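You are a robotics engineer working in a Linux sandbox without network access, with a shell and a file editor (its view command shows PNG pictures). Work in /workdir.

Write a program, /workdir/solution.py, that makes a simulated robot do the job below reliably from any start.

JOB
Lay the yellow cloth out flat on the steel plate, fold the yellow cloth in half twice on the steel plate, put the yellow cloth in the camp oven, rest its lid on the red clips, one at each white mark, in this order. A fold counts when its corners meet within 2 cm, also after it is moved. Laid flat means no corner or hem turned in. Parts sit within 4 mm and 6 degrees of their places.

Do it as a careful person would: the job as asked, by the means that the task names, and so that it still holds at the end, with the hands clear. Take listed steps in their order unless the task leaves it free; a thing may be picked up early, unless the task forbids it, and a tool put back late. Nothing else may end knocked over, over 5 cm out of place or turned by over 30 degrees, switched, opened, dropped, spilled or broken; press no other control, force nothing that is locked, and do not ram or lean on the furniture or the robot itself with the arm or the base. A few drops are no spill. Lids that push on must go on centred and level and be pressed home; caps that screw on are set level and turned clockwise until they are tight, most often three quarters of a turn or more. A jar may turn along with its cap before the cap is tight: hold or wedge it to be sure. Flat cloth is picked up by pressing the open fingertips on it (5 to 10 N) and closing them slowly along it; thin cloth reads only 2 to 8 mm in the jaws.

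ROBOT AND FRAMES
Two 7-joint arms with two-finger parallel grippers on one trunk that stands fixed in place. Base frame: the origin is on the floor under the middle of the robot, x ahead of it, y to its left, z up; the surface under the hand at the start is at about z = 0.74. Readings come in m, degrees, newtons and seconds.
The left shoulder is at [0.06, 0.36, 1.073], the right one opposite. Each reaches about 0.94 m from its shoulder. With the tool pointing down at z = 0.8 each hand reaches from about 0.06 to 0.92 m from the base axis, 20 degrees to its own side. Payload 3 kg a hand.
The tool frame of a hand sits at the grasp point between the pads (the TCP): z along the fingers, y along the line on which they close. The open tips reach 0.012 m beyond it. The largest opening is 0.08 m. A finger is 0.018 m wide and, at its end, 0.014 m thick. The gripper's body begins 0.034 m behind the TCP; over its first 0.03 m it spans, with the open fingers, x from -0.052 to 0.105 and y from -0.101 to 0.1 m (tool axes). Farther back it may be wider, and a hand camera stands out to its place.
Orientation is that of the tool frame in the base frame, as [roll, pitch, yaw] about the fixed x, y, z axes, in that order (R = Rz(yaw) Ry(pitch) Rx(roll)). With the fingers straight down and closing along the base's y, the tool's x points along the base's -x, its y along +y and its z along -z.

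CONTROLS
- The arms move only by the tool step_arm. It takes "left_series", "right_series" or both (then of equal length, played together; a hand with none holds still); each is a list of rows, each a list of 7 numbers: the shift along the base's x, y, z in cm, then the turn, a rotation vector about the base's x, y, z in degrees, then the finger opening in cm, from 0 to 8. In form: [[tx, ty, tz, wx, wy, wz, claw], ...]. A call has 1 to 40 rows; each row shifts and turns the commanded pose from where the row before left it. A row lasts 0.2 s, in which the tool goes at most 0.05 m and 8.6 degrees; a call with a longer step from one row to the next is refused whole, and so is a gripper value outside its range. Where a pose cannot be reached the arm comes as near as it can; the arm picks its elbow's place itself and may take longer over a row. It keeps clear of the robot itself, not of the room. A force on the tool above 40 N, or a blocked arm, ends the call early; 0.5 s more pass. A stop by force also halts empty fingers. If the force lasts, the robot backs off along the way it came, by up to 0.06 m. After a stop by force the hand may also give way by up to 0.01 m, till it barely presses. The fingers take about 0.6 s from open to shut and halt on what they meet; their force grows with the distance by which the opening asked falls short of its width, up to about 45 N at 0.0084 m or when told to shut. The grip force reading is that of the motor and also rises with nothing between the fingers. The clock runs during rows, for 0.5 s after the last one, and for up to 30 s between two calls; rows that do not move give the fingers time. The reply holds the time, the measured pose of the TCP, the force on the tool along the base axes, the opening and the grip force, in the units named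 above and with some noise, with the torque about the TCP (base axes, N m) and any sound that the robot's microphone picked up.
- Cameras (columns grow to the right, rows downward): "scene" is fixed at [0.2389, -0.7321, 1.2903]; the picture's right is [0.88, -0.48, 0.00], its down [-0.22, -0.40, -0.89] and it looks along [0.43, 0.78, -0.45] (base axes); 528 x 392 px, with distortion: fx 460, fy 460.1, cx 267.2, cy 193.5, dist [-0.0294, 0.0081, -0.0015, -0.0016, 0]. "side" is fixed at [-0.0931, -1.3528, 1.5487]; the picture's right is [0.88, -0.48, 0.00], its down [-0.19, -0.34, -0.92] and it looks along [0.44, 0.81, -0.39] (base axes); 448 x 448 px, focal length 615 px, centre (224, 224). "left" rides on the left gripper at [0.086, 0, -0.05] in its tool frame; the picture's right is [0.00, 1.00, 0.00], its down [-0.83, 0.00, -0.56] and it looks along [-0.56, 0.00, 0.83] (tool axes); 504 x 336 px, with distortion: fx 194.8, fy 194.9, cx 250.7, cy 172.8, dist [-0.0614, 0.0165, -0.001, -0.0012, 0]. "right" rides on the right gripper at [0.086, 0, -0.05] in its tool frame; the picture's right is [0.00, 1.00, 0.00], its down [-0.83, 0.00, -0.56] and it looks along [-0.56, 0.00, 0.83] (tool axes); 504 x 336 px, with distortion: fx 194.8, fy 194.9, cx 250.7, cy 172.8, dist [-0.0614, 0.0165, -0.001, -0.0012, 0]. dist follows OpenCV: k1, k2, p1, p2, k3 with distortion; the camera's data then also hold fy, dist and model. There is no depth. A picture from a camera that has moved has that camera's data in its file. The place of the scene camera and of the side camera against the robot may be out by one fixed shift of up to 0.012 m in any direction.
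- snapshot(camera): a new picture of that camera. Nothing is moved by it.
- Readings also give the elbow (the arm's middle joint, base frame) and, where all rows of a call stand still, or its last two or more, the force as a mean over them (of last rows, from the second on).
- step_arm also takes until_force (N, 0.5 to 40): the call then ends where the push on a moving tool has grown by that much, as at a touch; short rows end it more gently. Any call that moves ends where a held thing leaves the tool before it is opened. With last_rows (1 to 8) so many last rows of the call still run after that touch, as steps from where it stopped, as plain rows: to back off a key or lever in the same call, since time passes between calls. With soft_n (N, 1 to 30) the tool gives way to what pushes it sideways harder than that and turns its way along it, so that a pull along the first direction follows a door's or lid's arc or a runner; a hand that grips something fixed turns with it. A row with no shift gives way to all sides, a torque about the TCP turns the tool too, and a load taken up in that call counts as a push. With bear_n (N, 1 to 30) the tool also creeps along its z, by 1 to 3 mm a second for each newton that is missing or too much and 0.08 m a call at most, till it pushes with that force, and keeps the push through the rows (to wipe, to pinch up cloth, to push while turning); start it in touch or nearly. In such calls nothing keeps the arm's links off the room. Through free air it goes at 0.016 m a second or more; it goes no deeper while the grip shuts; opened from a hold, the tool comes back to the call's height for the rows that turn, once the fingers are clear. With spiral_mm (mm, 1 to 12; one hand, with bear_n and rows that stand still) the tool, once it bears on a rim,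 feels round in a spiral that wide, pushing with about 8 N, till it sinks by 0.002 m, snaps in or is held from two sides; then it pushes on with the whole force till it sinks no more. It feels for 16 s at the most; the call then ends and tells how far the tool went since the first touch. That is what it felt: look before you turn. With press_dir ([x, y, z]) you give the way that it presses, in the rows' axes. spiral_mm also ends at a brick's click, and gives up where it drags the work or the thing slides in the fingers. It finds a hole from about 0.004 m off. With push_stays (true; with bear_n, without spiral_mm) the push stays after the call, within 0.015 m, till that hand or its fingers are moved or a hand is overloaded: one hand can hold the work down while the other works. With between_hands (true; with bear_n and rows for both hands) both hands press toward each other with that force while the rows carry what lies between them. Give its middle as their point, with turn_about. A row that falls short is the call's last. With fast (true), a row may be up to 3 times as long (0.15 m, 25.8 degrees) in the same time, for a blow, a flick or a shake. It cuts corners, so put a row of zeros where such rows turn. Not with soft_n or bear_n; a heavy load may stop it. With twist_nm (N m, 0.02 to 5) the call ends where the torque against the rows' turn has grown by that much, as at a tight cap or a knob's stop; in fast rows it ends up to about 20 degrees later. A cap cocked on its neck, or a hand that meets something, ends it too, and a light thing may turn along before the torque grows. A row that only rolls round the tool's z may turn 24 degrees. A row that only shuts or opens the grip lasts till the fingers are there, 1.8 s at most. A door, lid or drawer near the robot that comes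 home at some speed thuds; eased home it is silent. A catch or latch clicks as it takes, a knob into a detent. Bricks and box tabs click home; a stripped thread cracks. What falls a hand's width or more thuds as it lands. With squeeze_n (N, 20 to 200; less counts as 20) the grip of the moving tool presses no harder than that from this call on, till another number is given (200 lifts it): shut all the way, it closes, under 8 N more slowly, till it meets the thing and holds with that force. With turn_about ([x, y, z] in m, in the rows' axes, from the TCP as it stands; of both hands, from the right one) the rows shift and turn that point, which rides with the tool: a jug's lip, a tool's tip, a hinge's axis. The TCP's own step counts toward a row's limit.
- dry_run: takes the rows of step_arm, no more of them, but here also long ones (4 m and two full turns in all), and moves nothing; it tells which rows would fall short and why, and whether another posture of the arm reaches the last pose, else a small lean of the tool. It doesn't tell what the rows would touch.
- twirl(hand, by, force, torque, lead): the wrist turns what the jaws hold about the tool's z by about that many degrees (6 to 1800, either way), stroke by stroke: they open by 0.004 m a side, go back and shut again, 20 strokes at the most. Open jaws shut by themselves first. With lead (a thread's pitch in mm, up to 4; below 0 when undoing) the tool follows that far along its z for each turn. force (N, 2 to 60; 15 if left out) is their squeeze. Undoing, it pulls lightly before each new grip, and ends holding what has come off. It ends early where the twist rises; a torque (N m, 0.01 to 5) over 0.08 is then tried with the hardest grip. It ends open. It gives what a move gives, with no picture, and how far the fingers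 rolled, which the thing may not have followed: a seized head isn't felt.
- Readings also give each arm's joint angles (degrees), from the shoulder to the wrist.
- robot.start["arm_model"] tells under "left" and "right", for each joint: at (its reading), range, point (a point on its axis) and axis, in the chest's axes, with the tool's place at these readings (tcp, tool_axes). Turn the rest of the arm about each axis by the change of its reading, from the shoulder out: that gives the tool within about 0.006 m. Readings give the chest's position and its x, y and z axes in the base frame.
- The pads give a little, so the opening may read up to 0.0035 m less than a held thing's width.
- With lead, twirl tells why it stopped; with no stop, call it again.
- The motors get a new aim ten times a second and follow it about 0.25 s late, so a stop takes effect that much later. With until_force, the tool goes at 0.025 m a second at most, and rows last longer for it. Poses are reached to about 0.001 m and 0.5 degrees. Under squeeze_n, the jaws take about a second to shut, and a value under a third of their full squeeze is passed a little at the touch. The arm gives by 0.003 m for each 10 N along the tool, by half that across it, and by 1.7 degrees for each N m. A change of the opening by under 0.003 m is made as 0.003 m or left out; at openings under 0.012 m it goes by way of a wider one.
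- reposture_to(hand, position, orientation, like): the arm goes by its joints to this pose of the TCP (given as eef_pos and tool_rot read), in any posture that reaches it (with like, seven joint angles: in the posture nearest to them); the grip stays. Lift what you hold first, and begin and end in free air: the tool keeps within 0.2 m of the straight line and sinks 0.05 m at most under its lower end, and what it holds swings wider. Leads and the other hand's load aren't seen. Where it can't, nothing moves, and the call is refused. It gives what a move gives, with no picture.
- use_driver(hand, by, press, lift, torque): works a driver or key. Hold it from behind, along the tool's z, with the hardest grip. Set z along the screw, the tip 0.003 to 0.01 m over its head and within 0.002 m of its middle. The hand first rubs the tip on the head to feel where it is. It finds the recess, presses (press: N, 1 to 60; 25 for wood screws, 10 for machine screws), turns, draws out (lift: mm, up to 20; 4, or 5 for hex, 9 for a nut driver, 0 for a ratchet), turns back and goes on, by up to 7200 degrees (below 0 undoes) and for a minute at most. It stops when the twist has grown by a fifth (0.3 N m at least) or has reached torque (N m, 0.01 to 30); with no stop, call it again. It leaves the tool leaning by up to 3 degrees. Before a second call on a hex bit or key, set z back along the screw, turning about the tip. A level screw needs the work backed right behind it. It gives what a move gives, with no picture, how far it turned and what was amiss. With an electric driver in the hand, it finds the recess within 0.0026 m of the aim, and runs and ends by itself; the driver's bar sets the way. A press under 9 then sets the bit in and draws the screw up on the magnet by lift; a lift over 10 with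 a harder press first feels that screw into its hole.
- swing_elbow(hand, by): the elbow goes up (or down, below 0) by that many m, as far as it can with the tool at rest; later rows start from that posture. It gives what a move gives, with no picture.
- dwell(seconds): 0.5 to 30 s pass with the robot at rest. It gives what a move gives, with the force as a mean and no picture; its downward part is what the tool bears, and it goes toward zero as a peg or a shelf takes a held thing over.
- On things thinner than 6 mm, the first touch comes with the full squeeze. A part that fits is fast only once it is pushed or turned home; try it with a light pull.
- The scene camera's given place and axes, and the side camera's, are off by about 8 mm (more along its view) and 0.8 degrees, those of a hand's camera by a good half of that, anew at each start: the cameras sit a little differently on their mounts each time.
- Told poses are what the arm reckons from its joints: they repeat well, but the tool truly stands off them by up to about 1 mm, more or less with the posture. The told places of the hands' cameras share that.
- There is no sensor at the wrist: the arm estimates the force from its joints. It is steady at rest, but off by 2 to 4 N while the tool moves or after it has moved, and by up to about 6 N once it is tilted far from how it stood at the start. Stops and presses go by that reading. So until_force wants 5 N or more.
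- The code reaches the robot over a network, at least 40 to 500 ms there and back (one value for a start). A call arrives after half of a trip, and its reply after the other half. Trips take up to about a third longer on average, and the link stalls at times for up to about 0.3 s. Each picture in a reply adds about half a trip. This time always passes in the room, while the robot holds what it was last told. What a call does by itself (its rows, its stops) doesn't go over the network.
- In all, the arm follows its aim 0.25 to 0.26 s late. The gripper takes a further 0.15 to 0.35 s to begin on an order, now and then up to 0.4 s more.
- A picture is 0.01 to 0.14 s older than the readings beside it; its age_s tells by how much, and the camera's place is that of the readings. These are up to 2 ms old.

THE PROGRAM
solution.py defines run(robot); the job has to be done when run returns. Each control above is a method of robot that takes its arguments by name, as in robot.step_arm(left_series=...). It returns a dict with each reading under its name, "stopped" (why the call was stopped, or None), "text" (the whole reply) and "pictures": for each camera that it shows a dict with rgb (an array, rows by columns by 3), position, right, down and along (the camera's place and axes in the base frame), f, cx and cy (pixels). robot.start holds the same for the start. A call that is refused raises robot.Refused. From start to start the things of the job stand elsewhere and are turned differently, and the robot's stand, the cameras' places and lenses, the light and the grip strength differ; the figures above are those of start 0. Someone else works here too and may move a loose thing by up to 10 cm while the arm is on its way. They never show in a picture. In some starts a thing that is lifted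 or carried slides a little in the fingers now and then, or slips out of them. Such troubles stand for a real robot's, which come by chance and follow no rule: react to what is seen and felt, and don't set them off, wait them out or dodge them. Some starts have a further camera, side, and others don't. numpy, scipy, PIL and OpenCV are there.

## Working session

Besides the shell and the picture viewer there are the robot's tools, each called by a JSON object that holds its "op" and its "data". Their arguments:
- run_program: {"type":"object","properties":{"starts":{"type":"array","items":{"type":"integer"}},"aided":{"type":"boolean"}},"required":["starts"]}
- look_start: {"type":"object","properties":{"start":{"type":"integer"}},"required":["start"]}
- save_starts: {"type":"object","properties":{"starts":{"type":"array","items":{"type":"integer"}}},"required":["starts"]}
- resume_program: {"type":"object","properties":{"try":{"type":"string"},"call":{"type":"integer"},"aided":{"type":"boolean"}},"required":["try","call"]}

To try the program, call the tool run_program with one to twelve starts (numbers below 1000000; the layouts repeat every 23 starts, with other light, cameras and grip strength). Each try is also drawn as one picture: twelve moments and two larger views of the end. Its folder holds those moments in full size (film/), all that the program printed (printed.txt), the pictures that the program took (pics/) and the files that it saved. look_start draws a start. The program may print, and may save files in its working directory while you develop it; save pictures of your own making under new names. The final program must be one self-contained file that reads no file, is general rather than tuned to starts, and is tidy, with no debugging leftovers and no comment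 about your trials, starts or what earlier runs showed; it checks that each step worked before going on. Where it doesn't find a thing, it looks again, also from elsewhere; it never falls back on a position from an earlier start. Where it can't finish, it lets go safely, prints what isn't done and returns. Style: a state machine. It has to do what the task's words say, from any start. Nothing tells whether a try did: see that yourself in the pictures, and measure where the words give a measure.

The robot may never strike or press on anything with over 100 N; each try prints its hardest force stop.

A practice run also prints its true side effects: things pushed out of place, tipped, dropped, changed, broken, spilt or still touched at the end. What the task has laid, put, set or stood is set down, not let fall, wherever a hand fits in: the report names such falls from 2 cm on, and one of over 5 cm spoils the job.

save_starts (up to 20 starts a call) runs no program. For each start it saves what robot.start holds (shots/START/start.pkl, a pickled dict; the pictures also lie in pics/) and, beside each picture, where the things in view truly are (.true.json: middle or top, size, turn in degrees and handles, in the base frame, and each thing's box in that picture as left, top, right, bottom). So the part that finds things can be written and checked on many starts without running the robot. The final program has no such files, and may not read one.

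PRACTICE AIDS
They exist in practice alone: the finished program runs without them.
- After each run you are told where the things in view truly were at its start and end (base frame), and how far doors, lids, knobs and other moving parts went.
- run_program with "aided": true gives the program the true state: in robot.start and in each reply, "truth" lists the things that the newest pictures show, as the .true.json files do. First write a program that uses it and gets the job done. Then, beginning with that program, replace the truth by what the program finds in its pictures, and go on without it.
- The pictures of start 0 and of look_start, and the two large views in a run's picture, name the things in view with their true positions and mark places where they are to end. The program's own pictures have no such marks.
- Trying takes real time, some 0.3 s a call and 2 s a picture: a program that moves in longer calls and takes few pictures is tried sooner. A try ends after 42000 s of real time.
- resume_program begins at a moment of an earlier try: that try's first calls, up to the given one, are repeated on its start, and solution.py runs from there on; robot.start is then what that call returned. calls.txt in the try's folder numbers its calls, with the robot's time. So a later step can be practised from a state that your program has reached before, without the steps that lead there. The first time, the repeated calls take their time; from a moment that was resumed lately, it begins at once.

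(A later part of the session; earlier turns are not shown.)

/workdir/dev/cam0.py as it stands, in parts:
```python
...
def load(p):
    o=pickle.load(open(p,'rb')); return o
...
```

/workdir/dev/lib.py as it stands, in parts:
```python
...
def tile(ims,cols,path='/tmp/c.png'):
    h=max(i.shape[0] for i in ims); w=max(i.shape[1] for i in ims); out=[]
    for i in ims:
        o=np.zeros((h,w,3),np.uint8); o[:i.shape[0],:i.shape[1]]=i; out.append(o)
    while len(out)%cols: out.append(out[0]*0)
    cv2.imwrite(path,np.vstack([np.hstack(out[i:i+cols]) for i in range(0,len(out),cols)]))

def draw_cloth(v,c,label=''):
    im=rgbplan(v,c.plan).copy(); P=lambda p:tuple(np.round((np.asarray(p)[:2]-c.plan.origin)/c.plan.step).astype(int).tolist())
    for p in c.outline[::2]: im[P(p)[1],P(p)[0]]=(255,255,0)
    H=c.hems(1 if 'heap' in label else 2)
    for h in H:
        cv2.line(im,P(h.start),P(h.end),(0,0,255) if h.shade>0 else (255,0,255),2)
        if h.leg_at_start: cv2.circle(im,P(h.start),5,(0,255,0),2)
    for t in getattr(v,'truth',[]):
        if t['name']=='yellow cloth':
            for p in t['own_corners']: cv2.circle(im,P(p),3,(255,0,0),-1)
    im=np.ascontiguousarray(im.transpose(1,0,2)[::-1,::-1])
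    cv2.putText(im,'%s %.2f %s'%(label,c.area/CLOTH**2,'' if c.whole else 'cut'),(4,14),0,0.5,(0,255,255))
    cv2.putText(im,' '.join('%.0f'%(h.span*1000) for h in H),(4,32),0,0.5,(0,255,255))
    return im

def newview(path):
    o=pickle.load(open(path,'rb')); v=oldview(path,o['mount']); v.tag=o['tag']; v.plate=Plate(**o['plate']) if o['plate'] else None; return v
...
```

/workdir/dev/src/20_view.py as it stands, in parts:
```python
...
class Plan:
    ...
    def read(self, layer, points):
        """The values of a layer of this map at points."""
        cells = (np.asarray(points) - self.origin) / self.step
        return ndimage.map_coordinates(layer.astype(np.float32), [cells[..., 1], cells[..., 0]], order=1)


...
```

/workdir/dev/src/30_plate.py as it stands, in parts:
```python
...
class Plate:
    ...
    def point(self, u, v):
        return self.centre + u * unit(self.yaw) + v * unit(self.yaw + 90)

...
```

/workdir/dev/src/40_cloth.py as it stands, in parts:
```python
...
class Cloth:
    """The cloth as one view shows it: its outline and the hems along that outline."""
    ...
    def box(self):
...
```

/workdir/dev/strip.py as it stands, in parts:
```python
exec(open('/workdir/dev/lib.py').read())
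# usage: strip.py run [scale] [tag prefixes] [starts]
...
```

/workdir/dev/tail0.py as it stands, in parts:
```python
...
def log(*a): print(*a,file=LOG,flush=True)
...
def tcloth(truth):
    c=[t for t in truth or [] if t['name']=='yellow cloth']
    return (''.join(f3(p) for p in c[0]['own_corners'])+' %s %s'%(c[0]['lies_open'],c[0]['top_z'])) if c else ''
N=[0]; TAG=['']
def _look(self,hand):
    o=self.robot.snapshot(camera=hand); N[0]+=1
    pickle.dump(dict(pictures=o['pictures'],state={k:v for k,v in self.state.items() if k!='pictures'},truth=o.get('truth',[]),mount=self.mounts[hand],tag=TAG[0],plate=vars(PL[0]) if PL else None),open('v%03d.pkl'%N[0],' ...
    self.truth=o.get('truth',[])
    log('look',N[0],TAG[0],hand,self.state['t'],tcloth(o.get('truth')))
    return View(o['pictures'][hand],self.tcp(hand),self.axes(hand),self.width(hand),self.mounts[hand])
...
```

{"op": "run_program", "data": {"starts": [0,1,2,3,4,5,6,7,8,9,10,11], "aided": true}}

```text
start 0: the program ran to its end; ended at 156 s after 75 calls; force stops 0; side effects: none; picture: runs/031_start0/film.png
truly, at the start (base frame, m): yellow cloth middle [0.676, 0.537, 0.759], its own corners [[0.672, 0.545, 0.741], [0.682, 0.451, 0.746], [0.697, 0.455, 0.763], [0.602, 0.611, 0.741]], 29% lying open; steel plate top [0.765, 0.085, 0.74], turned -90.0 degrees; oven top [0.825, -0.208, 0.766], turned -99.0 degrees; camp oven middle [0.825, -0.208, 0.786], turned -99.0 degrees; rim clip middle [0.591, -0.112, 0.76], turned -87.0 degrees; rim clip middle [0.594, -0.166, 0.76], turned -87.0 degrees; rim clip middle [0.597, -0.22, 0.76], turned -87.0 degrees; rim clip middle [0.6, -0.274, 0.76], turned -87.0 degrees; rim clip middle [0.603, -0.328, 0.76], turned -87.0 degrees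; camp oven lid middle [0.945, 0.444, 0.766], turned -88.0 degrees; clip board middle [0.597, -0.22, 0.752], turned -87.0 degrees
truly, at the end (base frame, m): yellow cloth middle [0.709, 0.149, 0.744], its own corners [[0.597, 0.016, 0.741], [0.819, 0.044, 0.754], [0.744, 0.107, 0.742], [0.581, 0.244, 0.743]], 69% lying open; steel plate top [0.765, 0.085, 0.74], turned -90.0 degrees; oven top [0.825, -0.208, 0.766], turned -99.0 degrees; camp oven middle [0.825, -0.208, 0.786], turned -99.0 degrees; rim clip middle [0.591, -0.112, 0.76], turned -87.0 degrees; rim clip middle [0.594, -0.166, 0.76], turned -87.0 degrees; rim clip middle [0.597, -0.22, 0.76], turned -87.0 degrees; rim clip middle [0.6, -0.274, 0.76], turned -87.0 degrees; rim clip middle [0.603, -0.328, 0.76], turned -87.0 degrees; camp oven lid middle [0.945, 0.444, 0.766], turned -88.0 degrees; clip board middle [0.597, -0.22, 0.752], turned -87.0 degrees
0.66/91 draw91 0.76/160 TR TR TR TR TR 0.76/148 TR TR 0.76/159

start 1: the program ran to its end; ended at 271 s after 110 calls; force stops 0; side effects: none; picture: runs/031_start1/film.png
truly, at the start (base frame, m): yellow cloth middle [0.676, 0.537, 0.759], its own corners [[0.671, 0.546, 0.741], [0.682, 0.451, 0.746], [0.697, 0.456, 0.763], [0.602, 0.611, 0.741]], 29% lying open; steel plate top [0.765, 0.085, 0.74], turned -90.0 degrees; oven top [0.84, -0.272, 0.766], turned -82.0 degrees; camp oven middle [0.84, -0.272, 0.786], turned -82.0 degrees; rim clip middle [0.617, -0.126, 0.76], turned -93.0 degrees; rim clip middle [0.614, -0.18, 0.76], turned -93.0 degrees; rim clip middle [0.611, -0.234, 0.76], turned -93.0 degrees; rim clip middle [0.608, -0.288, 0.76], turned -93.0 degrees; rim clip middle [0.605, -0.342,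 0.76], turned -93.0 degrees; camp oven lid middle [0.941, 0.435, 0.766], turned -87.0 degrees; clip board middle [0.611, -0.234, 0.752], turned -93.0 degrees
truly, at the end (base frame, m): yellow cloth middle [0.679, 0.114, 0.743], its own corners [[0.638, -0.033, 0.742], [0.64, -0.03, 0.741], [0.593, 0.241, 0.741], [0.592, 0.234, 0.745]], 50% lying open; steel plate top [0.765, 0.085, 0.74], turned -90.0 degrees; oven top [0.84, -0.272, 0.766], turned -82.0 degrees; camp oven middle [0.84, -0.272, 0.786], turned -82.0 degrees; rim clip middle [0.617, -0.126, 0.76], turned -93.0 degrees; rim clip middle [0.614, -0.18, 0.76], turned -93.0 degrees; rim clip middle [0.611, -0.234, 0.76], turned -93.0 degrees; rim clip middle [0.608, -0.288, 0.76], turned -93.0 degrees; rim clip middle [0.605, -0.342, 0.76], turned -93.0 degrees; camp oven lid middle [0.941, 0.435, 0.766], turned -87.0 degrees; camp oven leaflet middle [1.127, 0.064, 0.873], turned -91.0 degrees; clip board middle [0.611, -0.234, 0.752], turned -93.0 degrees
0.61/88 draw88 0.78/157 s-79 0.69/92 lay171 0.98/188 smooth 1.05/158 w1.9,1.9 F1[4 8] ERR

start 2: the program ran to its end; ended at 361 s after 159 calls; force stops 0; side effects: none; picture: runs/031_start2/film.png
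truly, at the start (base frame, m): yellow cloth middle [0.676, 0.537, 0.759], its own corners [[0.671, 0.546, 0.741], [0.682, 0.451, 0.746], [0.697, 0.456, 0.763], [0.602, 0.611, 0.741]], 29% lying open; steel plate top [0.765, 0.085, 0.74], turned -90.0 degrees; oven top [0.83, -0.287, 0.766], turned -94.0 degrees; camp oven middle [0.83, -0.287, 0.786], turned -94.0 degrees; rim clip middle [0.625, -0.119, 0.76], turned -92.0 degrees; rim clip middle [0.623, -0.173, 0.76], turned -92.0 degrees; rim clip middle [0.621, -0.227, 0.76], turned -92.0 degrees; rim clip middle [0.619, -0.281, 0.76], turned -92.0 degrees; rim clip middle [0.617, -0.335, 0.76], turned -92.0 degrees; camp oven lid middle [0.946, 0.441, 0.766], turned -89.0 degrees; clip board middle [0.621, -0.227, 0.752], turned -92.0 degrees
truly, at the end (base frame, m): yellow cloth middle [0.736, 0.194, 0.744], its own corners [[0.675, 0.024, 0.741], [0.907, 0.164, 0.742], [0.801, 0.352, 0.741], [0.581, 0.199, 0.741]], 77% lying open; steel plate top [0.765, 0.085, 0.74], turned -90.0 degrees; oven top [0.83, -0.287, 0.766], turned -94.0 degrees; camp oven middle [0.83, -0.287, 0.786], turned -94.0 degrees; rim clip middle [0.625, -0.119, 0.76], turned -92.0 degrees; rim clip middle [0.623, -0.173, 0.76], turned -92.0 degrees; rim clip middle [0.621, -0.227, 0.76], turned -92.0 degrees; rim clip middle [0.619, -0.281, 0.76], turned -92.0 degrees; rim clip middle [0.617, -0.335, 0.76], turned -92.0 degrees; camp oven lid middle [0.946, 0.441, 0.766], turned -89.0 degrees; clip board middle [0.621, -0.227, 0.752], turned -92.0 degrees
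0.62/57 draw86 0.65/160 s-81 0.65/159 lay160 0.88/195 s-156 0.83/161 lay170 0.80/140 s-112 0.81/155 lay168 0.88/158 s-79 0.81/191

start 3: the program ran to its end; ended at 411 s after 163 calls; force stops 0; side effects: none; picture: runs/031_start3/film.png
truly, at the start (base frame, m): yellow cloth middle [0.676, 0.537, 0.759], its own corners [[0.671, 0.546, 0.741], [0.682, 0.451, 0.746], [0.697, 0.456, 0.763], [0.602, 0.611, 0.741]], 29% lying open; steel plate top [0.765, 0.085, 0.74], turned -90.0 degrees; oven top [0.815, -0.189, 0.766], turned -96.0 degrees; camp oven middle [0.815, -0.189, 0.786], turned -96.0 degrees; rim clip middle [0.605, -0.122, 0.76], turned -89.0 degrees; rim clip middle [0.606, -0.176, 0.76], turned -89.0 degrees; rim clip middle [0.607, -0.23, 0.76], turned -89.0 degrees; rim clip middle [0.608, -0.284, 0.76], turned -89.0 degrees; rim clip middle [0.609, -0.338, 0.76], turned -89.0 degrees; camp oven lid middle [0.929, 0.452, 0.766], turned -105.0 degrees; clip board middle [0.607, -0.23, 0.752], turned -89.0 degrees
truly, at the end (base frame, m): yellow cloth middle [0.699, 0.113, 0.743], its own corners [[0.569, -0.028, 0.741], [0.575, 0.244, 0.741], [0.824, 0.257, 0.741], [0.839, -0.018, 0.741]], 95% lying open; steel plate top [0.765, 0.085, 0.74], turned -90.0 degrees; oven top [0.815, -0.189, 0.766], turned -96.0 degrees; camp oven middle [0.815, -0.189, 0.786], turned -96.0 degrees; rim clip middle [0.605, -0.122, 0.76], turned -89.0 degrees; rim clip middle [0.606, -0.176, 0.76], turned -89.0 degrees; rim clip middle [0.607, -0.23, 0.76], turned -89.0 degrees; rim clip middle [0.608, -0.284, 0.76], turned -89.0 degrees; rim clip middle [0.609, -0.338, 0.76], turned -89.0 degrees; camp oven lid middle [0.929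, 0.452, 0.766], turned -105.0 degrees; clip board middle [0.607, -0.23, 0.752], turned -89.0 degrees
0.61/82 draw87 0.65/79 draw85 0.71/157 s-78 0.80/157 lay180 0.90/196 s-156 0.81/131 lay165 0.95/192 smooth 1.03/189 lay191 1.00/199

start 4: the program ran to its end; ended at 163 s after 73 calls; force stops 0; side effects: none; picture: runs/031_start4/film.png
truly, at the start (base frame, m): yellow cloth middle [0.676, 0.537, 0.759], its own corners [[0.671, 0.546, 0.741], [0.682, 0.451, 0.746], [0.697, 0.456, 0.763], [0.602, 0.611, 0.741]], 29% lying open; steel plate top [0.765, 0.085, 0.74], turned -90.0 degrees; oven top [0.817, -0.262, 0.766], turned -92.0 degrees; camp oven middle [0.817, -0.262, 0.786], turned -92.0 degrees; rim clip middle [0.608, -0.129, 0.76], turned -91.0 degrees; rim clip middle [0.607, -0.183, 0.76], turned -91.0 degrees; rim clip middle [0.606, -0.237, 0.76], turned -91.0 degrees; rim clip middle [0.605, -0.291, 0.76], turned -91.0 degrees; rim clip middle [0.605, -0.345, 0.76], turned -91.0 degrees; camp oven lid middle [0.921, 0.429, 0.766], turned -89.0 degrees; clip board middle [0.606, -0.237, 0.752], turned -91.0 degrees
truly, at the end (base frame, m): yellow cloth middle [0.715, 0.158, 0.744], its own corners [[0.598, 0.017, 0.741], [0.821, 0.039, 0.752], [0.72, 0.167, 0.743], [0.578, 0.288, 0.75]], 79% lying open; steel plate top [0.765, 0.085, 0.74], turned -90.0 degrees; oven top [0.817, -0.262, 0.766], turned -92.0 degrees; camp oven middle [0.817, -0.262, 0.786], turned -92.0 degrees; rim clip middle [0.608, -0.129, 0.76], turned -91.0 degrees; rim clip middle [0.607, -0.183, 0.76], turned -91.0 degrees; rim clip middle [0.606, -0.237, 0.76], turned -91.0 degrees; rim clip middle [0.605, -0.291, 0.76], turned -91.0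 degrees; rim clip middle [0.605, -0.345, 0.76], turned -91.0 degrees; camp oven lid middle [0.921, 0.429, 0.766], turned -89.0 degrees; clip board middle [0.606, -0.237, 0.752], turned -91.0 degrees
0.65/92 draw111 0.86/194 TR TR TR TR TR TR TR 0.86/195

start 5: the program ran to its end; ended at 344 s after 143 calls; force stops 0; side effects: none; picture: runs/031_start5/film.png
truly, at the start (base frame, m): yellow cloth middle [0.676, 0.537, 0.759], its own corners [[0.672, 0.545, 0.741], [0.682, 0.451, 0.746], [0.697, 0.455, 0.763], [0.602, 0.611, 0.741]], 29% lying open; steel plate top [0.765, 0.085, 0.74], turned -90.0 degrees; oven top [0.831, -0.255, 0.766], turned -93.0 degrees; camp oven middle [0.831, -0.255, 0.786], turned -93.0 degrees; rim clip middle [0.596, -0.112, 0.76], turned -91.0 degrees; rim clip middle [0.594, -0.166, 0.76], turned -91.0 degrees; rim clip middle [0.593, -0.22, 0.76], turned -91.0 degrees; rim clip middle [0.592, -0.274, 0.76], turned -91.0 degrees; rim clip middle [0.591, -0.328, 0.76], turned -91.0 degrees; camp oven lid middle [0.936, 0.443, 0.766], turned -82.0 degrees; clip board middle [0.593, -0.22, 0.752], turned -91.0 degrees
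truly, at the end (base frame, m): yellow cloth middle [0.703, 0.234, 0.751], its own corners [[0.67, 0.354, 0.748], [0.765, 0.34, 0.752], [0.715, 0.09, 0.741], [0.665, 0.122, 0.745]], 40% lying open; steel plate top [0.765, 0.085, 0.74], turned -90.0 degrees; oven top [0.831, -0.255, 0.766], turned -93.0 degrees; camp oven middle [0.831, -0.255, 0.786], turned -93.0 degrees; rim clip middle [0.596, -0.112, 0.76], turned -91.0 degrees; rim clip middle [0.594, -0.166, 0.76], turned -91.0 degrees; rim clip middle [0.593, -0.22, 0.76], turned -91.0 degrees; rim clip middle [0.592, -0.274, 0.76], turned -91.0 degrees; rim clip middle [0.591, -0.328, 0.76], turned -91.0 degrees; camp oven lid middle [0.936, 0.443, 0.766], turned -82.0 degrees; clip board middle [0.593, -0.22, 0.752], turned -91.0 degrees
0.69/103 s-55 0.68/104 draw128 0.71/128 lay128 0.79/195 s52 0.81/192 TR 0.80/91 draw127 0.88/166 s-57 0.86/152 TR 0.43/0

start 6: the program ran to its end; ended at 267 s after 113 calls; force stops 0; side effects: none; picture: runs/031_start6/film.png
truly, at the start (base frame, m): yellow cloth middle [0.676, 0.537, 0.759], its own corners [[0.672, 0.545, 0.741], [0.682, 0.451, 0.746], [0.697, 0.455, 0.763], [0.602, 0.611, 0.741]], 29% lying open; steel plate top [0.765, 0.085, 0.74], turned -90.0 degrees; oven top [0.829, -0.26, 0.766], turned -94.0 degrees; camp oven middle [0.829, -0.26, 0.786], turned -94.0 degrees; rim clip middle [0.601, -0.122, 0.76], turned -90.0 degrees; rim clip middle [0.601, -0.176, 0.76], turned -90.0 degrees; rim clip middle [0.602, -0.23, 0.76], turned -90.0 degrees; rim clip middle [0.602, -0.284, 0.76], turned -90.0 degrees; rim clip middle [0.602, -0.338, 0.76], turned -90.0 degrees; camp oven lid middle [0.935, 0.426, 0.766],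 turned -94.0 degrees; clip board middle [0.602, -0.23, 0.752], turned -90.0 degrees
truly, at the end (base frame, m): yellow cloth middle [0.681, 0.114, 0.743], its own corners [[0.759, -0.014, 0.741], [0.765, -0.013, 0.743], [0.73, 0.262, 0.741], [0.72, 0.259, 0.741]], 50% lying open; steel plate top [0.765, 0.085, 0.74], turned -90.0 degrees; oven top [0.829, -0.26, 0.766], turned -94.0 degrees; camp oven middle [0.829, -0.26, 0.786], turned -94.0 degrees; rim clip middle [0.601, -0.122, 0.76], turned -90.0 degrees; rim clip middle [0.601, -0.176, 0.76], turned -90.0 degrees; rim clip middle [0.602, -0.23, 0.76], turned -90.0 degrees; rim clip middle [0.602, -0.284, 0.76], turned -90.0 degrees; rim clip middle [0.602, -0.338, 0.76], turned -90.0 degrees; camp oven lid middle [0.935, 0.426, 0.766], turned -94.0 degrees; camp oven leaflet middle [1.119, 0.026, 0.873], turned -90.0 degrees; clip board middle [0.602, -0.23, 0.752], turned -90.0 degrees
0.63/91 draw90 0.79/152 s-33 0.79/153 lay179 1.00/174 smooth 1.05/183 w2.1,2.3 F1[6 10] ERR

start 7: the program ran to its end; ended at 331 s after 153 calls; force stops 0; side effects: none; picture: runs/031_start7/film.png
truly, at the start (base frame, m): yellow cloth middle [0.676, 0.537, 0.759], its own corners [[0.672, 0.545, 0.741], [0.682, 0.451, 0.746], [0.697, 0.455, 0.763], [0.602, 0.611, 0.741]], 29% lying open; steel plate top [0.765, 0.085, 0.74], turned -90.0 degrees; oven top [0.83, -0.256, 0.766], turned -88.0 degrees; camp oven middle [0.83, -0.256, 0.786], turned -88.0 degrees; rim clip middle [0.595, -0.131, 0.76], turned -89.0 degrees; rim clip middle [0.596, -0.185, 0.76], turned -89.0 degrees; rim clip middle [0.597, -0.239, 0.76], turned -89.0 degrees; rim clip middle [0.598, -0.293, 0.76],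 turned -89.0 degrees; rim clip middle [0.6, -0.347, 0.76], turned -89.0 degrees; camp oven lid middle [0.923, 0.426, 0.766], turned -86.0 degrees; clip board middle [0.597, -0.239, 0.752], turned -89.0 degrees
truly, at the end (base frame, m): yellow cloth middle [0.743, 0.184, 0.745], its own corners [[0.58, 0.163, 0.751], [0.734, 0.349, 0.741], [0.921, 0.206, 0.742], [0.719, 0.02, 0.741]], 76% lying open; steel plate top [0.765, 0.085, 0.74], turned -90.0 degrees; oven top [0.83, -0.256, 0.766], turned -88.0 degrees; camp oven middle [0.83, -0.256, 0.786], turned -88.0 degrees; rim clip middle [0.595, -0.131, 0.76], turned -89.0 degrees; rim clip middle [0.596, -0.185, 0.76], turned -89.0 degrees; rim clip middle [0.597, -0.239, 0.76], turned -89.0 degrees; rim clip middle [0.598, -0.293, 0.76], turned -89.0 degrees; rim clip middle [0.6, -0.347, 0.76], turned -89.0 degrees; camp oven lid middle [0.923, 0.426, 0.766], turned -86.0 degrees; clip board middle [0.597, -0.239, 0.752], turned -89.0 degrees
0.63/92 draw108 0.91/174 s-9 0.91/160 lay166 0.93/193 smooth 1.04/191 s-74 0.95/102 draw109 0.76/124 lay174 0.90/190 s-165 0.79/132

start 8: the program ran to its end; ended at 351 s after 150 calls; force stops 0; side effects: none; picture: runs/031_start8/film.png
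truly, at the start (base frame, m): yellow cloth middle [0.676, 0.537, 0.759], its own corners [[0.672, 0.545, 0.741], [0.682, 0.451, 0.746], [0.697, 0.455, 0.763], [0.602, 0.611, 0.741]], 29% lying open; steel plate top [0.765, 0.085, 0.74], turned -90.0 degrees; oven top [0.834, -0.254, 0.766], turned -85.0 degrees; camp oven middle [0.834, -0.254, 0.786], turned -85.0 degrees; rim clip middle [0.625, -0.132, 0.76], turned -99.0 degrees; rim clip middle [0.617, -0.186, 0.76], turned -99.0 degrees; rim clip middle [0.608, -0.239, 0.76], turned -99.0 degrees; rim clip middle [0.6, -0.292, 0.76], turned -99.0 degrees; rim clip middle [0.591, -0.346, 0.76], turned -99.0 degrees; camp oven lid middle [0.902, 0.465, 0.766], turned -94.0 degrees; clip board middle [0.608, -0.239, 0.752], turned -99.0 degrees
truly, at the end (base frame, m): yellow cloth middle [0.681, 0.117, 0.743], its own corners [[0.727, 0.263, 0.742], [0.725, 0.259, 0.741], [0.762, -0.01, 0.746], [0.751, 0.008, 0.767]], 50% lying open; steel plate top [0.765, 0.085, 0.74], turned -90.0 degrees; oven top [0.834, -0.254, 0.766], turned -85.0 degrees; camp oven middle [0.834, -0.254, 0.786], turned -85.0 degrees; rim clip middle [0.625, -0.132, 0.76], turned -99.0 degrees; rim clip middle [0.617, -0.186, 0.76], turned -99.0 degrees; rim clip middle [0.608, -0.239, 0.76], turned -99.0 degrees; rim clip middle [0.6, -0.292, 0.76], turned -99.0 degrees; rim clip middle [0.591, -0.346, 0.76], turned -99.0 degrees; camp oven lid middle [0.902, 0.465, 0.766], turned -94.0 degrees; camp oven leaflet middle [1.116, 0.034, 0.873], turned -88.0 degrees; clip board middle [0.608, -0.239, 0.752], turned -99.0 degrees
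0.65/90 draw89 0.75/165 lay164 0.96/195 smooth 1.03/192 s-74 0.98/192 s-95 0.97/193 lay195 0.97/176 smooth 1.04/167 w2.0,2.0 F1[5 30] ERR

start 9: the program ran to its end; ended at 262 s after 120 calls; force stops 0; side effects: none; picture: runs/031_start9/film.png
truly, at the start (base frame, m): yellow cloth middle [0.676, 0.537, 0.759], its own corners [[0.671, 0.546, 0.741], [0.682, 0.451, 0.746], [0.697, 0.456, 0.763], [0.602, 0.611, 0.741]], 29% lying open; steel plate top [0.765, 0.085, 0.74], turned -90.0 degrees; oven top [0.806, -0.208, 0.766], turned -90.0 degrees; camp oven middle [0.806, -0.208, 0.786], turned -90.0 degrees; rim clip middle [0.608, -0.117, 0.76], turned -93.0 degrees; rim clip middle [0.605, -0.171, 0.76], turned -93.0 degrees; rim clip middle [0.602, -0.225, 0.76], turned -93.0 degrees; rim clip middle [0.599, -0.279, 0.76], turned -93.0 degrees; rim clip middle [0.596, -0.333, 0.76], turned -93.0 degrees; camp oven lid middle [0.945, 0.444, 0.766], turned -86.0 degrees; clip board middle [0.602, -0.225, 0.752], turned -93.0 degrees
truly, at the end (base frame, m): yellow cloth middle [0.676, 0.118, 0.743], its own corners [[0.631, -0.027, 0.743], [0.632, -0.025, 0.741], [0.598, 0.246, 0.741], [0.594, 0.245, 0.743]], 50% lying open; steel plate top [0.765, 0.085, 0.74], turned -90.0 degrees; oven top [0.806, -0.208, 0.766], turned -90.0 degrees; camp oven middle [0.806, -0.208, 0.786], turned -90.0 degrees; rim clip middle [0.608, -0.117, 0.76], turned -93.0 degrees; rim clip middle [0.605, -0.171, 0.76], turned -93.0 degrees; rim clip middle [0.602, -0.225, 0.76], turned -93.0 degrees; rim clip middle [0.599, -0.279, 0.76], turned -93.0 degrees; rim clip middle [0.596, -0.333, 0.76], turned -93.0 degrees; camp oven lid middle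 [0.945, 0.444, 0.766], turned -86.0 degrees; camp oven leaflet middle [1.088, 0.012, 0.873], turned -96.0 degrees; clip board middle [0.602, -0.225, 0.752], turned -93.0 degrees
0.61/79 s35 0.60/78 draw84 0.71/135 s-26 0.71/136 lay155 1.03/189 smooth 1.06/189 w1.8,2.1 F1[3 5] ERR

start 10: the program ran to its end; ended at 300 s after 135 calls; force stops 0; side effects: none; picture: runs/031_start10/film.png
truly, at the start (base frame, m): yellow cloth middle [0.676, 0.537, 0.759], its own corners [[0.672, 0.545, 0.741], [0.682, 0.451, 0.746], [0.697, 0.455, 0.763], [0.602, 0.611, 0.741]], 29% lying open; steel plate top [0.765, 0.085, 0.74], turned -90.0 degrees; oven top [0.812, -0.21, 0.766], turned -86.0 degrees; camp oven middle [0.812, -0.21, 0.786], turned -86.0 degrees; rim clip middle [0.613, -0.129, 0.76], turned -90.0 degrees; rim clip middle [0.613, -0.183, 0.76], turned -90.0 degrees; rim clip middle [0.613, -0.237, 0.76], turned -90.0 degrees; rim clip middle [0.613, -0.291, 0.76], turned -90.0 degrees; rim clip middle [0.613, -0.345, 0.76], turned -90.0 degrees; camp oven lid middle [0.922, 0.451, 0.766], turned -77.0 degrees; clip board middle [0.613, -0.237, 0.752], turned -90.0 degrees
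truly, at the end (base frame, m): yellow cloth middle [0.688, 0.19, 0.745], its own corners [[0.643, 0.357, 0.741], [0.754, 0.257, 0.741], [0.71, -0.001, 0.741], [0.597, 0.248, 0.747]], 52% lying open; steel plate top [0.765, 0.085, 0.74], turned -90.0 degrees; oven top [0.812, -0.21, 0.766], turned -86.0 degrees; camp oven middle [0.812, -0.21, 0.786], turned -86.0 degrees; rim clip middle [0.613, -0.129, 0.76], turned -90.0 degrees; rim clip middle [0.613, -0.183, 0.76], turned -90.0 degrees; rim clip middle [0.613, -0.237, 0.76], turned -90.0 degrees; rim clip middle [0.613, -0.291, 0.76], turned -90.0 degrees; rim clip middle [0.613, -0.345, 0.76], turned -90.0 degrees; camp oven lid middle [0.922, 0.451, 0.766], turned -77.0 degrees; clip board middle [0.613, -0.237, 0.752], turned -90.0 degrees
0.60/80 draw84 0.67/159 s-83 0.66/96 draw90 0.69/153 s-81 0.67/160 s-35 0.68/157 TR 0.47/0 one 0.52/180 s-80 0.54/177

start 11: the program ran to its end; ended at 250 s after 112 calls; force stops 0; side effects: none; picture: runs/031_start11/film.png
truly, at the start (base frame, m): yellow cloth middle [0.676, 0.537, 0.759], its own corners [[0.672, 0.545, 0.741], [0.682, 0.451, 0.746], [0.697, 0.455, 0.763], [0.602, 0.611, 0.741]], 29% lying open; steel plate top [0.765, 0.085, 0.74], turned -90.0 degrees; oven top [0.811, -0.261, 0.766], turned -90.0 degrees; camp oven middle [0.811, -0.261, 0.786], turned -90.0 degrees; rim clip middle [0.617, -0.127, 0.76], turned -97.0 degrees; rim clip middle [0.61, -0.181, 0.76], turned -97.0 degrees; rim clip middle [0.603, -0.234, 0.76], turned -97.0 degrees; rim clip middle [0.596, -0.288, 0.76], turned -97.0 degrees; rim clip middle [0.589, -0.342, 0.76], turned -97.0 degrees; camp oven lid middle [0.919, 0.459, 0.766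], turned -94.0 degrees; clip board middle [0.603, -0.234, 0.752], turned -97.0 degrees
truly, at the end (base frame, m): yellow cloth middle [0.677, 0.113, 0.743], its own corners [[0.633, -0.032, 0.743], [0.636, -0.031, 0.741], [0.592, 0.241, 0.741], [0.593, 0.231, 0.742]], 50% lying open; steel plate top [0.765, 0.085, 0.74], turned -90.0 degrees; oven top [0.811, -0.261, 0.766], turned -90.0 degrees; camp oven middle [0.811, -0.261, 0.786], turned -90.0 degrees; rim clip middle [0.617, -0.127, 0.76], turned -97.0 degrees; rim clip middle [0.61, -0.181, 0.76], turned -97.0 degrees; rim clip middle [0.603, -0.234, 0.76], turned -97.0 degrees; rim clip middle [0.596, -0.288, 0.76], turned -97.0 degrees; rim clip middle [0.589, -0.342, 0.76], turned -97.0 degrees; camp oven lid middle [0.919, 0.459, 0.766], turned -94.0 degrees; camp oven leaflet middle [1.112, 0.023, 0.873], turned -91.0 degrees; clip board middle [0.603, -0.234, 0.752], turned -97.0 degrees
0.66/91 draw91 0.80/128 s-35 0.79/127 lay163 0.96/179 smooth 1.04/182 w1.8,1.8 F1[4 10] ERR
```

```bash
cd /workdir/dev; cat > errs.sh <<'E'
#!/bin/bash
for d in ../runs/$1_start*; do grep -B1 '^Traceback' $d/log.txt | grep -v '^Trace\|^--' | sed 's/approached as far as the arm can//; s/the commanded pose is now the measured one//' | cut -c1-230 | head -${2:-2} | sed "s/^/${d##*start}:/"; grep -v '^ \|^look\|^Trace\|^Grips\|^plate\|^/\|^None\|^Box\|out of reach\|was stopped' $d/log.txt | sort | uniq -c | cut -c1-200; done
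E
chmod +x errs.sh; ./errs.sh 031; python3 strip.py 031 0.52 flat,fold 0,2,3,4,5,7,10
```

```text
0:  121.5 l(589 317 917) y-128 w57.0 F(1 1 0) r(630 -40 918) y-8 w44.5 F(-0 1 -0)   left hand out of reach, : row 23 (row 23: joint 5, 6 at its end (1 is at the shoulder); short by 0.002 m and 4.0 degrees)
0:  124.8 l(587 317 927) y-128 w50.2 F(2 1 -1) r(580 -126 972) y-8 w50.5 F(1 1 -1)   left hand out of reach, : row 3 (row 3: joint 5, 6 at its end (1 is at the shoulder); short by 0.007 m and 1.0 degrees)
      7 
1:  270.7 l(822 137 922) y-177 w69.9 F(0 1 1) r(540 89 923) y-65 w29.9 F(-1 -1 -0)   right hand out of reach, : row 12 (row 12: the arm would meet the other arm; short by 0.0 m and 5.0 degrees)
      1 
10:  233.6 l(672 244 942) y-90 w0.0 F(-3 3 -1) r(673 66 942) y-90 w2.2 F(0 2 -0) {'until_force': 5} stopped in row 6 (left hand): the held thing left the tool; 
      1 
11:  250.0 l(821 136 920) y-178 w73.1 F(1 -1 -0) r(538 92 920) y-72 w29.9 F(2 0 -0)   right hand out of reach, : row 11 (row 11: the arm would meet the other arm; short by 0.0 m and 5.0 degrees)
      1 
4:  128.2 l(597 352 918) y-132 w58.3 F(1 1 0) r(629 -39 919) y-3 w44.0 F(-0 -1 -0)   left hand out of reach, : row 23 (row 23: joint 5, 6 at its end (1 is at the shoulder); short by 0.002 m and 4.0 degrees)
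4:  132.1 l(596 352 926) y-132 w50.2 F(1 0 -3) r(581 -126 972) y-3 w49.9 F(2 -0 -2)   left hand out of reach, : row 3 (row 3: joint 5, 6 at its end (1 is at the shoulder); short by 0.007 m and 1.0 degrees)
      7 
5:  240.3 l(739 228 816) y-133 w0.0 F(0 -3 -1) r(608 86 818) y47 w2.4 F(-1 2 2)  stopped in row 4 (left hand): the held thing left the tool; 
5:  332.3 l(706 334 922) y-97 w2.2 F(0 -2 0) r(682 192 909) y77 w2.6 F(-1 0 1)   right hand out of reach, : row 10 (row 10: the arm is stretched; short by 0.016 m and 6.0 degrees)
      2 
6:  267.2 l(824 135 919) y-179 w77.1 F(0 0 0) r(540 96 919) y-80 w30.2 F(0 0 -1)   right hand out of reach, : row 10 (row 10: the arm would meet the other arm; short by 0.0 m and 6.0 degrees)
      1 
8:  350.8 l(818 137 920) y-179 w73.0 F(1 -2 2) r(539 96 921) y-80 w30.0 F(-1 0 2)  stopped in row 11 (left hand): the arm was blocked (arm near the other arm);  right hand out of reach, : row 11 (row 11: the arm would meet the other
      1 
9:  261.7 l(823 139 919) y-178 w76.7 F(-2 0 0) r(539 99 918) y-78 w29.9 F(0 1 -1)   right hand out of reach, : row 10 (row 10: the arm would meet the other arm; short by 0.0 m and 4.0 degrees)
      1 
```

View /tmp/c.png

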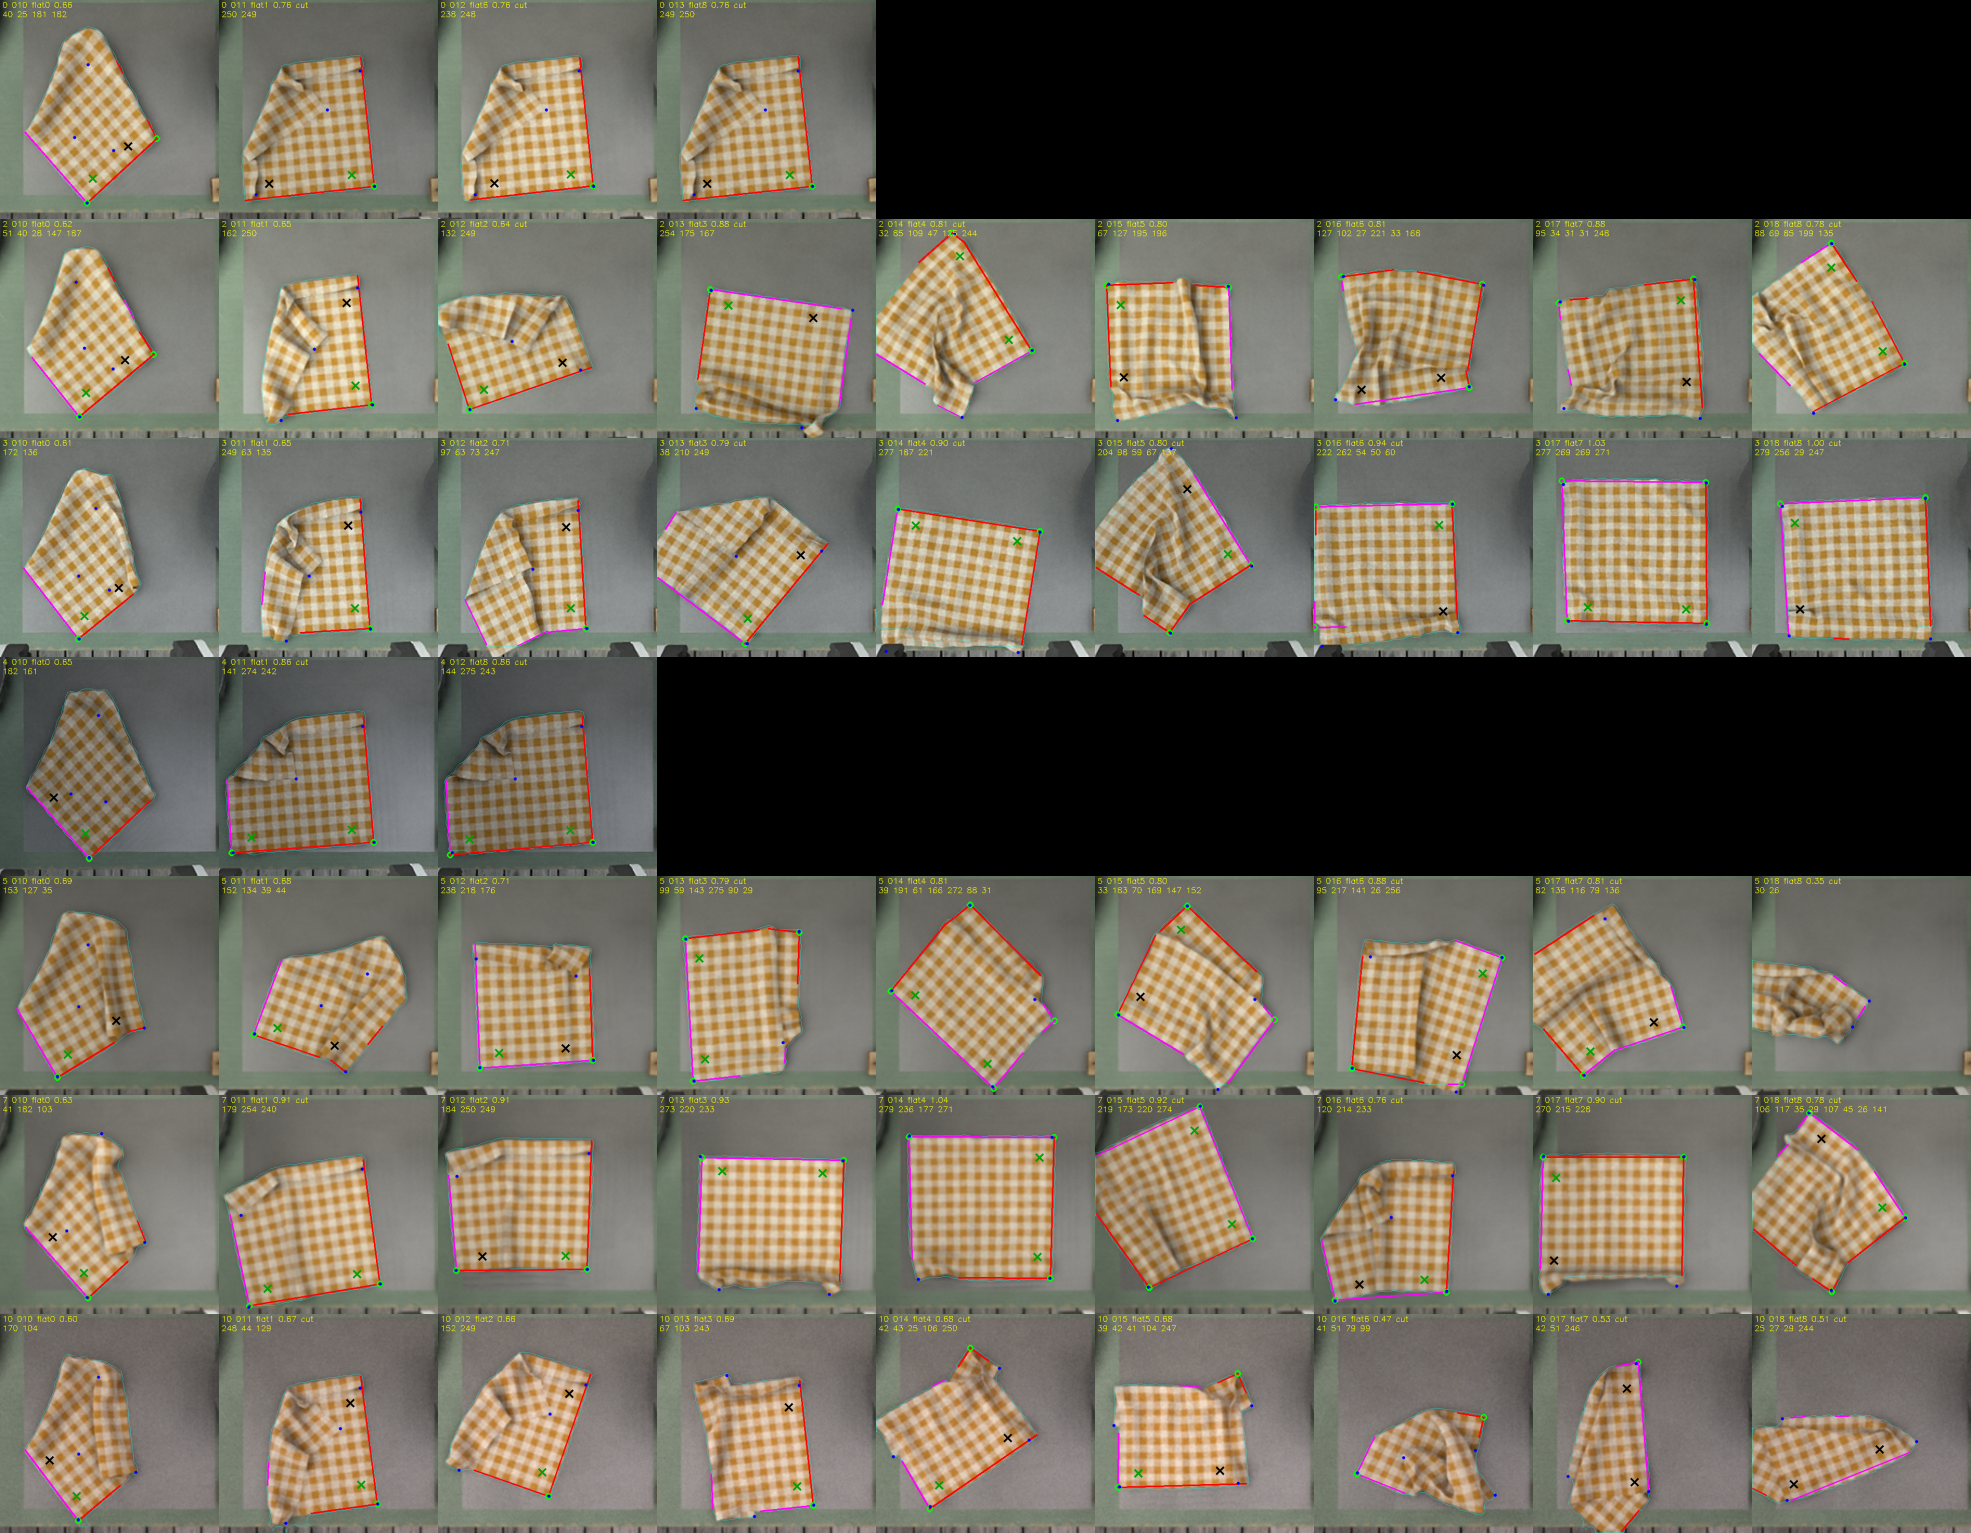

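```bash
cd /workdir/dev; cat > zoom.py <<'E'
exec(open('/workdir/dev/lib.py').read())
np.set_printoptions(precision=0,suppress=True)
ims=[]
for a in sys.argv[2:]:
    s,n=a.split('/')
    fs=sorted(glob.glob('/workdir/runs/%s_start%s/v*.pkl'%(sys.argv[1],s)))
    f=[f for f in fs if (f.endswith('%03d.pkl'%int(n)) if n.isdigit() else pickle.load(open(f,'rb'))['tag']==n)]
    if not f: continue
    v=newview(f[-1]); im=cv2.resize(v.rgb[30:290,112:392,::-1],None,fx=1.7,fy=1.7,interpolation=cv2.INTER_CUBIC).copy()
    cv2.putText(im,a,(4,18),0,0.6,(0,255,255)); ims.append(im)
    try:
        b=Cloth(v,v.plate.point(-0.02,0.04),0.28,v.plate).box(); t=[t for t in v.truth if t['name']=='yellow cloth'][0]
        print(a,'yaw %.0f'%b.yaw,b.centre*1000,b.size*1000,b.side_gaps*1000,b.corner_gaps*1000,t['lies_open'],*(np.array(t['own_corners'])*1000))
    except Exception as e: print(a,e)
tile(ims,4)
E
python3 zoom.py 031 3/17 7/14 8/flat3 8/flat7 8/fold1 1/fold1 6/fold1 9/fold1 11/fold1 1/flat4 6/flat4 11/flat4
```

```text
3/17 yaw -0 [737. 118.] [273. 273.] [3. 9. 5. 3.] [5. 7. 0. 1.] 0.97 [597. -18. 741.] [603. 247. 741.] [866. 257. 741.] [869. -18. 741.]
7/14 yaw -0 [738. 113.] [272. 276.] [ 2. 11.  7.  3.] [ 0. 12.  3.  0.] 0.96 [603. -19. 741.] [874. -23. 742.] [877. 251. 741.] [601. 234. 744.]
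8/flat3 yaw -0 [759. 115.] [272. 274.] [ 2. 11. 10.  2.] [ 0. 18.  0.  0.] 0.98 [623. -21. 741.] [893. -22. 742.] [897. 253. 741.] [633. 226. 764.]
8/flat7 yaw 0 [760. 112.] [271. 275.] [2. 4. 3. 9.] [0. 4. 2. 1.] 0.97 [895. 250. 741.] [621. 242. 743.] [626. -22. 751.] [886. -11. 763.]
8/fold1 yaw 8 [680. 118.] [136. 277.] [4. 2. 4. 3.] [0. 0. 0. 3.] 0.5 [727. 263. 742.] [725. 259. 741.] [762. -10. 746.] [751.   8. 767.]
1/fold1 yaw 10 [681. 113.] [137. 277.] [4. 2. 4. 2.] [0. 2. 0. 0.] 0.5 [638. -33. 742.] [640. -30. 741.] [593. 241. 741.] [592. 234. 745.]
6/fold1 yaw 8 [683. 116.] [139. 278.] [4. 3. 4. 2.] [1. 0. 0. 2.] 0.5 [759. -14. 741.] [765. -13. 743.] [730. 262. 741.] [720. 259. 741.]
9/fold1 yaw 8 [681. 119.] [138. 277.] [3. 3. 2. 2.] [0. 1. 0. 0.] 0.5 [631. -27. 743.] [632. -25. 741.] [598. 246. 741.] [594. 245. 743.]
11/fold1 yaw 9 [680. 114.] [137. 277.] [4. 2. 4. 3.] [0. 1. 1. 0.] 0.5 [633. -32. 743.] [636. -31. 741.] [592. 241. 741.] [593. 231. 742.]
1/flat4 yaw -0 [762. 117.] [273. 276.] [2. 6. 4. 2.] [0. 3. 0. 0.] 1.0 [622. -19. 741.] [897. -20. 742.] [897. 256. 745.] [623. 249. 743.]
6/flat4 yaw -0 [743. 119.] [274. 275.] [2. 3. 8. 5.] [0. 0. 9. 0.] 0.98 [617. -18. 741.] [876. -21. 742.] [879. 254. 741.] [609. 257. 742.]
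11/flat4 yaw -1 [740. 118.] [271. 276.] [2. 8. 5. 2.] [0. 8. 0. 0.] 0.98 [600. -16. 741.] [874. -22. 741.] [878. 254. 741.] [605. 246. 741.]
```

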